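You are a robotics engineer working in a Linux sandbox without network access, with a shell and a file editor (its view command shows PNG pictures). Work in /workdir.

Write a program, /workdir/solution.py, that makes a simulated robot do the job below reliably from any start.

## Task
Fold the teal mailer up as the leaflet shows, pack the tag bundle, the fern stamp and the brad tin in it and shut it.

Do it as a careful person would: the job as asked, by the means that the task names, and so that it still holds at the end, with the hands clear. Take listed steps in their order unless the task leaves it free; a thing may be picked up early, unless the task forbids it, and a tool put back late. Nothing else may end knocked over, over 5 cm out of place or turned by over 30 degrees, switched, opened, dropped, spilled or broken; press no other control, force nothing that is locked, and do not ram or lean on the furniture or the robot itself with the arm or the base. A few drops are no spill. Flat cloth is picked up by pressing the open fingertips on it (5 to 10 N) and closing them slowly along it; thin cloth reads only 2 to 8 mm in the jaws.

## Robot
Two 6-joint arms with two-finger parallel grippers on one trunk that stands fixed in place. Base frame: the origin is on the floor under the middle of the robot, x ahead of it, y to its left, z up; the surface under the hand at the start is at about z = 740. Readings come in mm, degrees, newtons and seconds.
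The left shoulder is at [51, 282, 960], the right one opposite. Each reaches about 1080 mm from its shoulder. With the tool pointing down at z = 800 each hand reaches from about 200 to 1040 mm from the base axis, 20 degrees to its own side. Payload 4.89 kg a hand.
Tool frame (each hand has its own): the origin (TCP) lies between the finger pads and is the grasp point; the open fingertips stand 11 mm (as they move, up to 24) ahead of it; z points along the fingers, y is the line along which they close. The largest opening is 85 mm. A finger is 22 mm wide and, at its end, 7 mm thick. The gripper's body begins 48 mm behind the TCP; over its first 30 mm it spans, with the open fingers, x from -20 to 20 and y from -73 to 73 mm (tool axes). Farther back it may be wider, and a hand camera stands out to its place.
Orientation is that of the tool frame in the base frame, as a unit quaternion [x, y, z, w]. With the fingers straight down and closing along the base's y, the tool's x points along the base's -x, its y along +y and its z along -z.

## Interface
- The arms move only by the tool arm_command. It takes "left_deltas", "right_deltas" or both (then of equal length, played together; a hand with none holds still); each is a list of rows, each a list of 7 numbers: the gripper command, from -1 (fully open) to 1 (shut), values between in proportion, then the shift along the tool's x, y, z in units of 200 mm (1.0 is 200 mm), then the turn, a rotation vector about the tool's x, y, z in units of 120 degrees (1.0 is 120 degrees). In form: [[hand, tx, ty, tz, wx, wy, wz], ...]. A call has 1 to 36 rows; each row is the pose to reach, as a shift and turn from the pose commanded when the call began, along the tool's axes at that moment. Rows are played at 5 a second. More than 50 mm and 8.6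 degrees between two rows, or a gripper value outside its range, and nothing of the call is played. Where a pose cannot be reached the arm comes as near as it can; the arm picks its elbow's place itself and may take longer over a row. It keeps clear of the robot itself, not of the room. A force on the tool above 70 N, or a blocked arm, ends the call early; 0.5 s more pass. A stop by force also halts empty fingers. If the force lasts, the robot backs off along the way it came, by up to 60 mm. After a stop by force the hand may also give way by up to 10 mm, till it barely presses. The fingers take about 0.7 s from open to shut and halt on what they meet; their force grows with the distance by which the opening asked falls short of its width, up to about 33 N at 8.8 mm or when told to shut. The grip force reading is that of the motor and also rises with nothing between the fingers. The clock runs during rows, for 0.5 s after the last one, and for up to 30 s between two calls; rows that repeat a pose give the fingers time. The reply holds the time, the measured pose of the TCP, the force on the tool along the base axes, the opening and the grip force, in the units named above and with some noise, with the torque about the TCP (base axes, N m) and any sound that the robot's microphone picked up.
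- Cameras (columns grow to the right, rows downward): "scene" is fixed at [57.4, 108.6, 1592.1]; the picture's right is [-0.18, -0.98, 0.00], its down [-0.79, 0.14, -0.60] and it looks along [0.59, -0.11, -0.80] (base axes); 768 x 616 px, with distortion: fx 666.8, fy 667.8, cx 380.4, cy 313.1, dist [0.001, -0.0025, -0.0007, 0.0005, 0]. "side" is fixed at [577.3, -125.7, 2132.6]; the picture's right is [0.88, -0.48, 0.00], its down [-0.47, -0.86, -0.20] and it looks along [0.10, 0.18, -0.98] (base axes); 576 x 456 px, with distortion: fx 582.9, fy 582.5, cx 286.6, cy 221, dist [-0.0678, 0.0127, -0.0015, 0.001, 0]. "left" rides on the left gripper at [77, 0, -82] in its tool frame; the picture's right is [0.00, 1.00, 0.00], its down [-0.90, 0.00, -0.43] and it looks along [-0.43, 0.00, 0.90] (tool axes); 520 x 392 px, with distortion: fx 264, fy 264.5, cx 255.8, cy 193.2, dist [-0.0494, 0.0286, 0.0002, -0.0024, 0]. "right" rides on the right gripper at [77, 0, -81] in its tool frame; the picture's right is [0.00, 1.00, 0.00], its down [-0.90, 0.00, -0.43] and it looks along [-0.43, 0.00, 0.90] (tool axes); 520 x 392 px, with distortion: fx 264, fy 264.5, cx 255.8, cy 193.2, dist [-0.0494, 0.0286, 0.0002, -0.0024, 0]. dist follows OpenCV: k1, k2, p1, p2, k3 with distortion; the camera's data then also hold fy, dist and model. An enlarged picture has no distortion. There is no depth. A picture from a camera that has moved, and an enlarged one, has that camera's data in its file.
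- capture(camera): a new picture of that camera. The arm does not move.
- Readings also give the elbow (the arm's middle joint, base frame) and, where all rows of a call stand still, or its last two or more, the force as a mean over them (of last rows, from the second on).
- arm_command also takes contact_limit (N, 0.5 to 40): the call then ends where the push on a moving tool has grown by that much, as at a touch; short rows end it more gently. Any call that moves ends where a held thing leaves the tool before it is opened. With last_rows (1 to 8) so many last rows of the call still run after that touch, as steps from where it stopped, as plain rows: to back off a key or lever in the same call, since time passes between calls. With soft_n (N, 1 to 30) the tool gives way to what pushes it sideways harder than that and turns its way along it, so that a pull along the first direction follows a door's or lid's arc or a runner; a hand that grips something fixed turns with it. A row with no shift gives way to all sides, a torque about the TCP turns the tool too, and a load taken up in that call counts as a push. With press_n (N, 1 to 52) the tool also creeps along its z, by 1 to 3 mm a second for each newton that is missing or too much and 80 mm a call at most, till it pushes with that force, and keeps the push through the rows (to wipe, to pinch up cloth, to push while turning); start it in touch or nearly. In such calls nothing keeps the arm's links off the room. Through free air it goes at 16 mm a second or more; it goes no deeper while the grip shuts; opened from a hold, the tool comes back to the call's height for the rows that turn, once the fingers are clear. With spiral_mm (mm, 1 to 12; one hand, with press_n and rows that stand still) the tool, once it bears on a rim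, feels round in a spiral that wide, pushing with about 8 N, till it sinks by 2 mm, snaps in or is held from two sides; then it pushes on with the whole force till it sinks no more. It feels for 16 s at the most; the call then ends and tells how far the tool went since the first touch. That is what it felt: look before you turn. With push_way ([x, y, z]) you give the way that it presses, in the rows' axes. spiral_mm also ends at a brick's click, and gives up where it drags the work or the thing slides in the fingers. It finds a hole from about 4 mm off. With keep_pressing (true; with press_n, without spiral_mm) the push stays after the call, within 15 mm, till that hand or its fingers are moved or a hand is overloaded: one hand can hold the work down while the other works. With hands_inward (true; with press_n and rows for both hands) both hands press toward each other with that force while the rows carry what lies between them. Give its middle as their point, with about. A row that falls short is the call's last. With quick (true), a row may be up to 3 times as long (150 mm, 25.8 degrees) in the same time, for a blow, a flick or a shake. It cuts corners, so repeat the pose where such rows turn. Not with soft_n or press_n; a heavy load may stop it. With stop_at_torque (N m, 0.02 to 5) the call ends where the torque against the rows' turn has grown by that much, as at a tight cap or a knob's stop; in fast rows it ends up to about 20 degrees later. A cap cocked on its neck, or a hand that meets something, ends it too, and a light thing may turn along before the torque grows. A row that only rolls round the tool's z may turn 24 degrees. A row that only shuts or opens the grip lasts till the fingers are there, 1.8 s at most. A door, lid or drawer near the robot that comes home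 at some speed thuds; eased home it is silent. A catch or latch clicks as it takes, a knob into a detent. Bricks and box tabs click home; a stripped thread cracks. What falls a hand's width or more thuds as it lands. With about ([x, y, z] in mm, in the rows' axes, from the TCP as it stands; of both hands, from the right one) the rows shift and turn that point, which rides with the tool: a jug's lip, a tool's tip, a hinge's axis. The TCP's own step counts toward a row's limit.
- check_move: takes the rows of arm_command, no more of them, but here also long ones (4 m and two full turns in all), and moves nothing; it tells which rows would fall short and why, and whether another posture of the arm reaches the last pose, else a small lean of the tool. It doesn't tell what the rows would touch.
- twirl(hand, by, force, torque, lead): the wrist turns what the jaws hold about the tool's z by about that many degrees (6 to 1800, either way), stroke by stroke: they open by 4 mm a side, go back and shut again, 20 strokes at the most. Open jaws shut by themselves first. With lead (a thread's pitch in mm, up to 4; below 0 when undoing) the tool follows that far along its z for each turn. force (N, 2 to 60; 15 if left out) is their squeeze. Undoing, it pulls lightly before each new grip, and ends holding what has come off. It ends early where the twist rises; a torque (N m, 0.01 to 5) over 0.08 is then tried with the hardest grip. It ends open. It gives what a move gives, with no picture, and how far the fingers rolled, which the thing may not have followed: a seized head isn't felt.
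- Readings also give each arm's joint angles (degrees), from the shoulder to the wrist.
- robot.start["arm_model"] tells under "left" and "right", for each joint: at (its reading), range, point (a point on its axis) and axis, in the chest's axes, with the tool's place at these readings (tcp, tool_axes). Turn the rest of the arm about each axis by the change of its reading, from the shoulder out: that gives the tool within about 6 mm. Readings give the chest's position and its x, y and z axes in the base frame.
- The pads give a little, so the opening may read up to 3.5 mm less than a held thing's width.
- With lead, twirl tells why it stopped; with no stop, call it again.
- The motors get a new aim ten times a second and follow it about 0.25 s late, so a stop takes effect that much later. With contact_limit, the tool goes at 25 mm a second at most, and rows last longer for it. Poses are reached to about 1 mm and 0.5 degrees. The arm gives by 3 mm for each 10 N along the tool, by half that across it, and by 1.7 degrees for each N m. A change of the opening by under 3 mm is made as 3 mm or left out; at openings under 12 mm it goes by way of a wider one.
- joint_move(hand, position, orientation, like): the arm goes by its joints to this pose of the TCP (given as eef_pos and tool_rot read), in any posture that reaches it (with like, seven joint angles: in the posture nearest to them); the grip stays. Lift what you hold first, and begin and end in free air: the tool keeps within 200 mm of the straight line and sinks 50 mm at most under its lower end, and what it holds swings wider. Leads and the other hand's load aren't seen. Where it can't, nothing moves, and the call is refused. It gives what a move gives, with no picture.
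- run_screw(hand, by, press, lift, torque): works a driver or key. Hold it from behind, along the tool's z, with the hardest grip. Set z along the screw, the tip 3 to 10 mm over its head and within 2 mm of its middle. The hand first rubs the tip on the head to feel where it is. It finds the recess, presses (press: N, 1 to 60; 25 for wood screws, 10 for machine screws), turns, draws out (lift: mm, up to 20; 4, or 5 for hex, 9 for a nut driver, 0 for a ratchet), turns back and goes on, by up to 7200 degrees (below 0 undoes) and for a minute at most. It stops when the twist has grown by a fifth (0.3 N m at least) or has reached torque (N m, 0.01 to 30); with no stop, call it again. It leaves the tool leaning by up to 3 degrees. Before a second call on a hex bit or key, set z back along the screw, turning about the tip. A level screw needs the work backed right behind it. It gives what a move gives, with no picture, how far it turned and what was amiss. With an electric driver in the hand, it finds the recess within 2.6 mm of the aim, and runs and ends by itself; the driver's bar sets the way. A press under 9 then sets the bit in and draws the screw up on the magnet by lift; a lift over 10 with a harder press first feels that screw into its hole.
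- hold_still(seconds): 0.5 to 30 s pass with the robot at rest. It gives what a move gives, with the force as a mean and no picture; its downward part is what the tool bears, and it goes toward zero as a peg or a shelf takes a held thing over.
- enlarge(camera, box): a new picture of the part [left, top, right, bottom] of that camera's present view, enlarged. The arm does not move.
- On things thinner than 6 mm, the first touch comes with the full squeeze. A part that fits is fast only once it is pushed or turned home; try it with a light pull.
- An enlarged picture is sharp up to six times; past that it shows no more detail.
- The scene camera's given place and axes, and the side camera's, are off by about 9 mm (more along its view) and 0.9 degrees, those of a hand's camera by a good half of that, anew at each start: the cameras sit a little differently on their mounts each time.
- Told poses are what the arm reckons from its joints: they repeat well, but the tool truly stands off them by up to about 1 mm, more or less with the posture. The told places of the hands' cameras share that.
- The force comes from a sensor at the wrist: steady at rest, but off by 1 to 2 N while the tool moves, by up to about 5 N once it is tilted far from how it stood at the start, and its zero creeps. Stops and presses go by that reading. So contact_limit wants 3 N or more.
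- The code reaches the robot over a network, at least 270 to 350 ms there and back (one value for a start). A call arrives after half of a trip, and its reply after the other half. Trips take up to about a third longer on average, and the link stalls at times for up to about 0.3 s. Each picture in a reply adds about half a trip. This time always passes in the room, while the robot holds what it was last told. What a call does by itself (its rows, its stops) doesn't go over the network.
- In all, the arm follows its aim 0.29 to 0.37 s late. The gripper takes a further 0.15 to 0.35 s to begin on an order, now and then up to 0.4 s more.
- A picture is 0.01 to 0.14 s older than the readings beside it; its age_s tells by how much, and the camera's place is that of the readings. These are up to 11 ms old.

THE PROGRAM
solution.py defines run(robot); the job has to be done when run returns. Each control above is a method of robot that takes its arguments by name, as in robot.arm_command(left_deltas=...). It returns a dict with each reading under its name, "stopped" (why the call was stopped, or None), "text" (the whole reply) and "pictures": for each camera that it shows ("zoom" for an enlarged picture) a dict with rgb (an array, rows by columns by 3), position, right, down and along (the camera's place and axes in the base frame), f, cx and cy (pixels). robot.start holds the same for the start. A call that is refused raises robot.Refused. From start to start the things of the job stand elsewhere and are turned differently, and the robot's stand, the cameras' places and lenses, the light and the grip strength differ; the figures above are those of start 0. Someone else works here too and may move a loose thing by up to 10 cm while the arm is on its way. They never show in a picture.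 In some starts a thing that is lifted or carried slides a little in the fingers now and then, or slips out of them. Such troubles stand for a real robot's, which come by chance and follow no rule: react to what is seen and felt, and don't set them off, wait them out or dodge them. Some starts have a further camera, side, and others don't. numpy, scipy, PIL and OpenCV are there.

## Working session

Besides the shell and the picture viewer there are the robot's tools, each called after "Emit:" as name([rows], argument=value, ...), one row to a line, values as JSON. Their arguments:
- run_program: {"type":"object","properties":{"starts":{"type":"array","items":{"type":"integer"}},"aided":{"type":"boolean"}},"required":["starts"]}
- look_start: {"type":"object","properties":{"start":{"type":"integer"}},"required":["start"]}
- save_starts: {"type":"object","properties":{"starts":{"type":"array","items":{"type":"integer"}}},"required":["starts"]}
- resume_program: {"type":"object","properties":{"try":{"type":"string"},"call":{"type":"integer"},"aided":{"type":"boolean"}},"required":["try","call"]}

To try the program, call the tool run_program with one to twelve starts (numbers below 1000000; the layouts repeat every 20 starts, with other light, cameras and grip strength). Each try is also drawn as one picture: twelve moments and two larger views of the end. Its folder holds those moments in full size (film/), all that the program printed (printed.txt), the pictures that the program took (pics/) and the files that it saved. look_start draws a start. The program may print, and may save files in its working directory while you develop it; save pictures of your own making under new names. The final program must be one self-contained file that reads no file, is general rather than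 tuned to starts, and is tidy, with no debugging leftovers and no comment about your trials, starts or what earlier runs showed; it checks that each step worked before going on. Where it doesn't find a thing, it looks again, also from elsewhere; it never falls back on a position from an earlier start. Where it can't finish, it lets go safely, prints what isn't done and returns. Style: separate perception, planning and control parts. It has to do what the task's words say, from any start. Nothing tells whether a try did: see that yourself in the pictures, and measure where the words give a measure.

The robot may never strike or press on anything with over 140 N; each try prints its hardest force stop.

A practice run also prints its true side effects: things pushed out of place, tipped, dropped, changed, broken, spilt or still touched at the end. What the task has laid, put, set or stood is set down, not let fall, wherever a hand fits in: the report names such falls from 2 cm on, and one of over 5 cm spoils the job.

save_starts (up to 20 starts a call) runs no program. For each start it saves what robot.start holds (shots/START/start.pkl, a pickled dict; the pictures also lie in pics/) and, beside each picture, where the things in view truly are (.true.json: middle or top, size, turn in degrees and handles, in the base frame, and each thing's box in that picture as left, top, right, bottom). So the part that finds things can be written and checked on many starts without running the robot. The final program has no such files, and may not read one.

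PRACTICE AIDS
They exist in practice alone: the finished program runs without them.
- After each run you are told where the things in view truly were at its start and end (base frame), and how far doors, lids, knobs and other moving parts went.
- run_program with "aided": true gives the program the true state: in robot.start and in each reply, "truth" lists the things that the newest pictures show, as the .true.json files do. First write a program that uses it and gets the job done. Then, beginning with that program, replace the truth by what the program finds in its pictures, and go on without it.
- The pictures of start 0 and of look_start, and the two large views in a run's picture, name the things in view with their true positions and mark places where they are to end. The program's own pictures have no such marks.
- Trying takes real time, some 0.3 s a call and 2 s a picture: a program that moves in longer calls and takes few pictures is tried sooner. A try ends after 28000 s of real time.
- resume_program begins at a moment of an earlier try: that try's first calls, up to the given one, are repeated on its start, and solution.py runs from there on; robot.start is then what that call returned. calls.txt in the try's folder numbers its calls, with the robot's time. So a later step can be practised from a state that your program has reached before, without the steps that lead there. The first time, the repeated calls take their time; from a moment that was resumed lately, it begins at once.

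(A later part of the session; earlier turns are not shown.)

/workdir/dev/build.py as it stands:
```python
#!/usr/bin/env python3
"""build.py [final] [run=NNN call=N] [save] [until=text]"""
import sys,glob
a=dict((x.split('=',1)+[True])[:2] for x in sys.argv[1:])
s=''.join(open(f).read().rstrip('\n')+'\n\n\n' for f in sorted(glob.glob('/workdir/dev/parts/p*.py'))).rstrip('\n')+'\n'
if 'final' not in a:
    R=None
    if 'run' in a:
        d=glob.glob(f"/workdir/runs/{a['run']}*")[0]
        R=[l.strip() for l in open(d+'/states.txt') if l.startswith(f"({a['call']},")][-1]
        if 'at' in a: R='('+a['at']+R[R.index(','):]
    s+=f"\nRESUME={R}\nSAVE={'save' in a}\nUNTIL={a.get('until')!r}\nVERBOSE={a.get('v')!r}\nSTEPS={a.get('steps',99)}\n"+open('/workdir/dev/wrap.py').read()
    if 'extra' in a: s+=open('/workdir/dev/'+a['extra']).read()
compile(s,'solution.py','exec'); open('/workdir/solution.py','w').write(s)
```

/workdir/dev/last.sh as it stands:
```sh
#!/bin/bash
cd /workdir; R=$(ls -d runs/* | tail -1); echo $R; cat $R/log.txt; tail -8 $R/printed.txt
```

View /workdir/tmp/o.png

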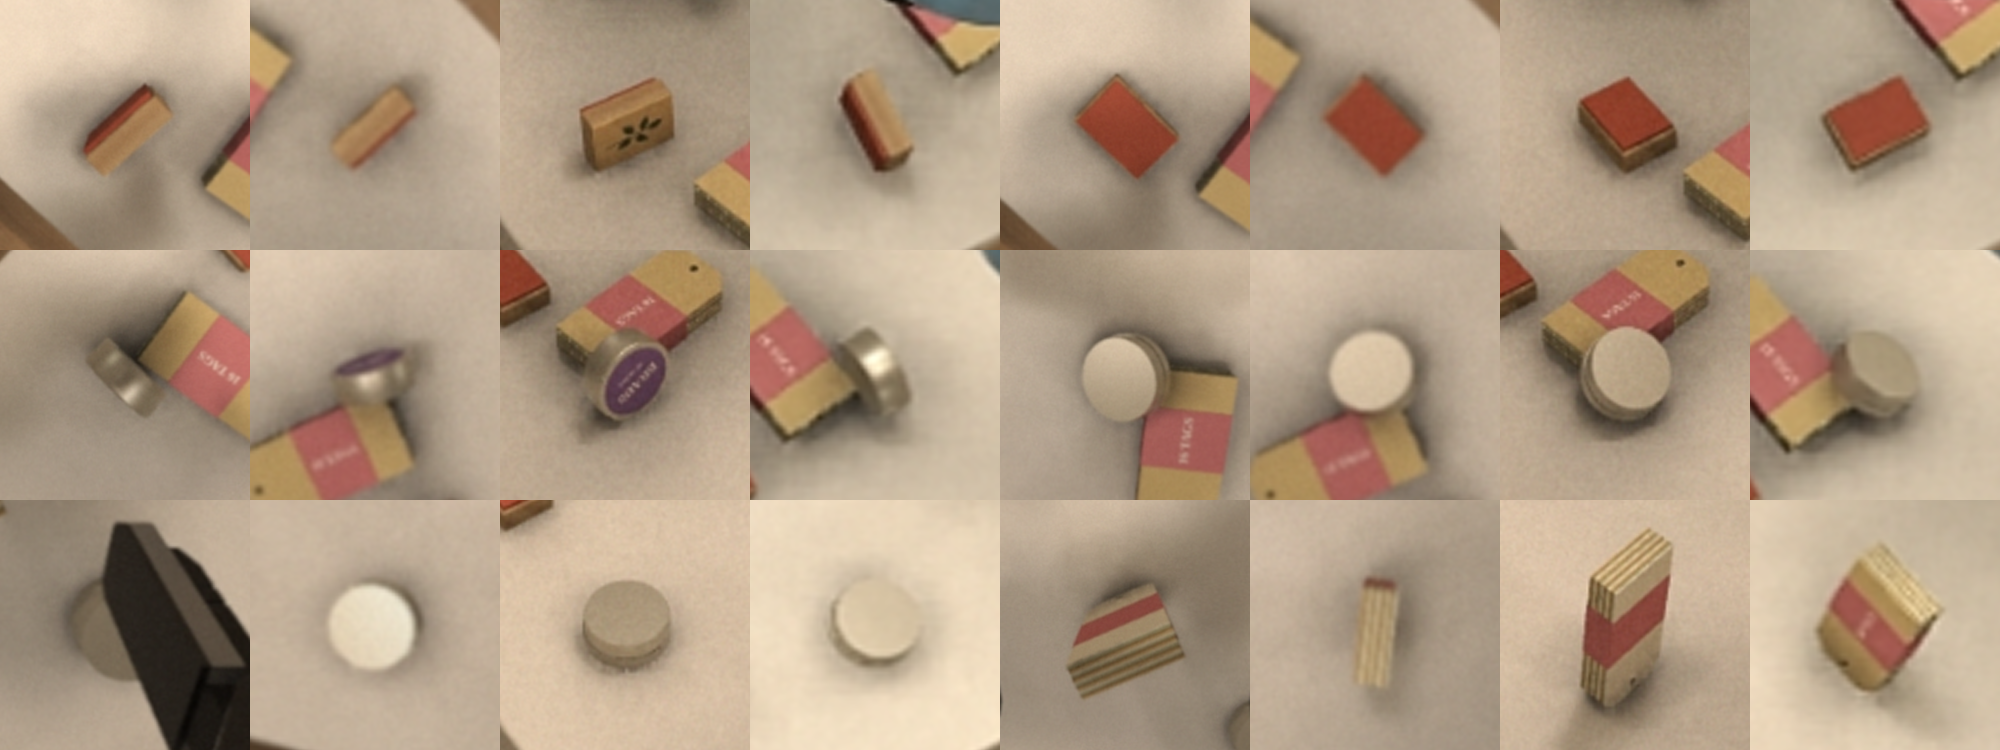

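```bash
cd /workdir; python3 dev/build.py save run=060_start48 call=208 steps=1 v=raise
```

```text
(no output)
```

Emit:
resume_program(try="060_start48", call=208, aided=true)

```text
start 48: the program ran to its end; ended at 810 s after 87 calls; force stops 0; side effects: none; picture: runs/063_start48/film.png
truly, at the start (base frame, mm): teal mailer middle [588.0, 190.0, 741.0], turned -33.0 degrees; tag bundle middle [902.0, -198.0, 748.0], turned -150.0 degrees; teal mailer inside top [591.0, 193.0, 743.0], turned -33.0 degrees; fern stamp middle [893.0, 62.0, 748.0], turned -24.0 degrees; brad tin middle [736.0, -53.0, 748.0], turned 82.0 degrees; teal mailer left lid wing middle [596.0, 386.0, 741.0], turned to 0.0 degrees (shut 90.0, open 0.0); teal mailer tuck flap middle [725.0, 397.0, 741.0], turned to -0.0 degrees (shut 90.0, open 0.0); teal mailer lid middle [681.0, 331.0, 741.0], turned to -0.0 degrees (shut 90.0, open 0.0); teal mailer left back ear middle [544.0, 319.0, 741.0], turned to 0.0 degrees (shut 90.0, open 0.0); teal mailer back wall middle [635.0, 261.0, 741.0], turned to -0.0 degrees (shut 90.0, open 0.0); teal mailer right lid wing middle [766.0, 274.0, 741.0], turned to 0.0 degrees (shut 90.0, open 0.0); teal mailer right front ear middle [633.0, 61.0, 741.0], turned to -0.0 degrees (shut 90.0, open 0.0); teal mailer right back ear middle [724.0, 200.0, 741.0], turned to 0.0 degrees (shut 90.0, open 0.0); teal mailer left outer wall middle [486.0, 257.0, 741.0], turned to -0.0 degrees (shut 90.0, open 0.0); teal mailer left wall top middle [456.0, 277.0, 741.0], turned to -0.0 degrees (shut 90.0, open 0.0); door lever middle [609.0, 766.0, 1021.0], turned to -0.0 degrees (shut 0.0, open 40.0)
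truly, at the end (base frame, mm): teal mailer middle [555.0, 177.0, 741.0], turned -38.0 degrees; tag bundle middle [902.0, -198.0, 748.0], turned -150.0 degrees; teal mailer inside top [558.0, 180.0, 743.0], turned -38.0 degrees; fern stamp middle [893.0, 62.0, 748.0], turned -24.0 degrees; brad tin middle [736.0, -53.0, 748.0], turned 82.0 degrees; teal mailer tuck flap middle [589.0, 220.0, 938.0], turned to -0.0 degrees (shut 90.0, open 0.0); teal mailer right lid wing middle [668.0, 156.0, 858.0], turned to -0.3 degrees (shut 90.0, open 0.0); teal mailer left lid wing middle [509.0, 282.0, 858.0], turned to 0.1 degrees (shut 90.0, open 0.0); teal mailer lid middle [589.0, 219.0, 858.0], turned to -0.0 degrees (shut 90.0, open 0.0); teal mailer right wall top middle [622.0, 125.0, 809.0], turned to 88.2 degrees (shut 90.0, open 0.0); teal mailer right inner wall middle [619.0, 127.0, 776.0], turned to 91.2 degrees (shut 90.0, open 0.0); teal mailer right outer wall middle [625.0, 122.0, 775.0], turned to 89.6 degrees (shut 90.0, open 0.0); teal mailer right front ear middle [604.0, 101.0, 774.0], turned to 89.4 degrees (shut 90.0, open 0.0); teal mailer right back ear middle [640.0, 148.0, 774.0], turned to 89.4 degrees (shut 90.0, open 0.0); teal mailer left front ear middle [469.0, 208.0, 774.0], turned to 86.9 degrees (shut 90.0, open 0.0); teal mailer left back ear middle [507.0, 253.0, 774.0], turned to 91.1 degrees (shut 90.0, open 0.0)
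truly, parts that move: teal mailer left lid wing turns from 90 (shut) to 0 (open) degrees: 0 at the start, 0 to 0.1 on the way, 0.1 at the end; teal mailer tuck flap turns from 90 (shut) to 0 (open) degrees: -0 at the start, -0 to -0 on the way, -0 at the end; teal mailer lid turns from 90 (shut) to 0 (open) degrees: -0 at the start, -0 to -0 on the way, -0 at the end; teal mailer left back ear turns from 90 (shut) to 0 (open) degrees: 0 at the start, 0 to 169.6 on the way, 91.1 at the end; teal mailer back wall turns from 90 (shut) to 0 (open) degrees: -0 at the start, -0 to 89.1 on the way, 89.1 at the end; teal mailer right lid wing turns from 90 (shut) to 0 (open) degrees: 0 at the start, -0.3 to 0.1 on the way, -0.3 at the end; teal mailer right front ear turns from 90 (shut) to 0 (open) degrees: -0 at the start, -35.1 to 145.5 on the way, 89.4 at the end; teal mailer right back ear turns from 90 (shut) to 0 (open) degrees: 0 at the start, 0 to 170.7 on the way, 89.4 at the end
ENDED Lost('until')
```

```bash
cd /workdir; dev/last.sh | tail -36 | cut -c1-200
```

```text
      .258 r [256.8 -10.1  98.4] o49.9 F[-1.  -1.2  1.2] oF[-1.2 -1.4 20.3] box[-0.2 -1.1]-0.5 tR=7.1 iR=2.4
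   aim moved=1.8 ov=0.96 #262 t=733 err [-0.2  0.7] -0.2 F=90/88 B=89/88 feL=87/89 beL=92/91 feR=88/87 beR=92/91 oR=33/34 tR=4/7 iR=6/2
      .263 r [239.4  -9.4  54.8] o49.9 F[-0.8 -1.9  1. ] oF[-0.7 -1.3 20.4] box[ 0.2 -0.7]0.2 beL=90.9
      .264 r [208.5  -9.6  70.8] o49.9 F[ 0.  -1.8  1. ] oF[-0.9 -1.5 20.4] box[ 0.2 -0.7]0.2 oR=41.9 tR=8.0
      .265 r [189.7 -10.2  87.1] o49.9 F[ 0.  -1.1  0.7] oF[-0.9 -1.2 20.1] box[ 0.2 -0.7]0.2 oR=51.1 tR=9.0 iR=3.6
      .266 r [168.4  -9.8  95.8] o49.9 F[-0.4 -1.3  0.5] oF[-0.9 -1.3 20.1] box[ 0.2 -0.7]0.2 oR=59.8 tR=10.4 iR=4.6
      .267 r [139.4  -9.9  83.9] o49.9 F[ 0.1 -1.3  1.4] oF[-0.7 -0.7 19.8] box[ 0.2 -0.7]0.2 oR=72.5 tR=11.7
      .268 r [118.1  -9.9  68.9] o49.9 F[-0.1 -1.3  2.2] oF[-1.  -1.3 20.7] box[ 0.  -0.5]0.2 feR=89.0 oR=86.0
      .269 r [109.1 -10.1  69.7] o49.9 F[ 2.3 -2.5  2.4] oF[-0.6 -1.2 20.7] box[-0.3 -0.8]-0.0 feR=90.1 oR=90.4 tR=16.1 iR=6.1
      .270 r [100.1  -9.9  72.3] o50.7 F[ 2.5 -2.1  3.5] oF[-0.4 -1.3 20.3] box[ 0.  -0.5]0.2 tR=25.6 iR=12.2
      .271 r [91.5 -9.9 74.1] o51.2 F[ 2.4 -1.3  2.4] oF[-0.7 -0.9 20.8] box[-0.4 -0.9]-0.0 tR=38.1
      .272 r [ 79.1 -10.2  71.3] o51.5 F[ 1.8 -1.1  2.7] oF[-0.5 -0.9 20.4] box[-0.3 -1.1]-0.5 feL=90.0 tR=59.9
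      .273 r [ 70.2 -10.   55.1] o52.0 F[ 0.4 -0.5  4. ] oF[-0.5 -0.9 20.2] box[-0.3 -1.1]-0.5 tR=91.9
      .274 r [ 69.6 -10.3  45.5] o47.3 F[-1.6 -0.7  5.2] oF[-0.5 -0.9 20.2] box[-0.6 -1. ]-0.7 tR=99.9 iR=28.3
      .275 r [ 74.  -10.6  31. ] o38.5 F[-0.7 -0.7  2.9] oF[-0.7 -0.8 20.5] box[-0.6 -1. ]-0.7 beR=89.6 tR=98.5 iR=47.2
      .276 r [77.7 -9.8 16.8] o31.7 F[-2.1  0.   2.6] oF[-0.6 -0.6 20.3] box[-0.7 -0.9]-0.7 iR=62.0
      .277 r [76.7 -9.3 16.4] o26.5 F[-6.   1.3  1.6] oF[ 0.4 -1.1 20.2] box[ 0.  -0.5]-0.1 oR=89.2 tR=97.6 iR=64.1
      .278 r [85.1 -9.6 18.8] o9.1 F[ 2.4 -0.8  6.7] oF[ 1.  -1.1 19.9] box[ 0.2 -0.4]-0.3 F=88.1 B=88.7 oR=90.3 tR=69.2 iR=110.9
      .279 r [84.7 -9.8 15.8] o29.9 F[-0.6 -0.5  0. ] oF[ 0.1 -1.2 19. ] box[ 0.2 -0.4]-0.3 tR=78.3 iR=100.9
      .280 r [ 84.7 -10.2  85.1] o29.9 F[-0.4 -0.2  0.6] oF[ 0.2 -1.  19.1] box[ 0.2 -0.4]-0.3 
      .281 r [ 82.8 -10.4  76.1] o0.0 F[-0.7 -0.9  1.4] oF[ 0.5 -1.1 19.1] box[ 0.2 -0.4]-0.3 tR=79.2 iR=100.0
   #282 heard: click
      .282 r [82.8 -9.3 70.6] o0.0 F[-1.  -0.2  4.8] oF[ 0.6 -1.1 18.8] box[ 0.2 -0.4]-0.1 tR=81.7 iR=97.6
      .283 r [82.6 -9.6 69.9] o0.0 F[-1.6 -2.4 11.4] oF[ 1.2 -0.7 18.8] box[ 0.2 -0.4]-0.1 tR=88.0 iR=91.3
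      .284 r [82.6 -9.9 85.4] o0.0 F[-0.2 -0.8  0.2] oF[-1.1 -1.8 20.3] box[ 0.2 -0.4]-0.1 
      .285 l [-83.9  23.6   5.9] o29.1 F[ 0.1  2.6 11.9] oF[-0.2 -0.8 -0.3] box[ 0.2 -0.7]-0.1 feL=86.9
      .286 l [-85.2   2.5  88.2] o27.3 F[ 0.7 -0.4 -1.1] oF[-0.3 -0.9 -0.3] box[ 0.1 -1. ]-0.1 
      .287 r [ 82.6  -9.4 175. ] o0.0 F[-0.7 -0.4  0.7] oF[ 0.5  0.  -1.2] box[-0.  -1.1]-0.1 
      .288 l [-116.9   -6.8  286.5] o84.8 F[ 0.4 -0.2 -2. ] oF[-0.4 -0.3  0.2] box[-0.  -1.1]-0.1 
      .289 l [-149.7  -23.8  348. ] o84.8 F[ 0.6 -0.6 -2.3] oF[-0.5 -0.3  0.3] box[-0.  -1.1]-0.1 
      .290 r [114.7 -23.8 309.1] o85.3 F[-0.8 -0.4  0.2] oF[ 0.6 -0.7 -2.2] box[-0.  -1.1]-0.1 
      .291 r [118.8 -23.2 348. ] o85.3 F[-0.2 -1.7  0.5] oF[ 0.3 -0.4 -2.4] box[-0.  -1.1]-0.1 
  inspect ov=0.89 #295 t=807 err [ 0.8 -0.1] -0.0 F=90/88 B=89/89 feL=87/87 beL=92/91 feR=88/89 beR=92/89 oR=90/90 tR=90/88 iR=90/91
ENDED Lost('until')

ENDED Lost('until')
```

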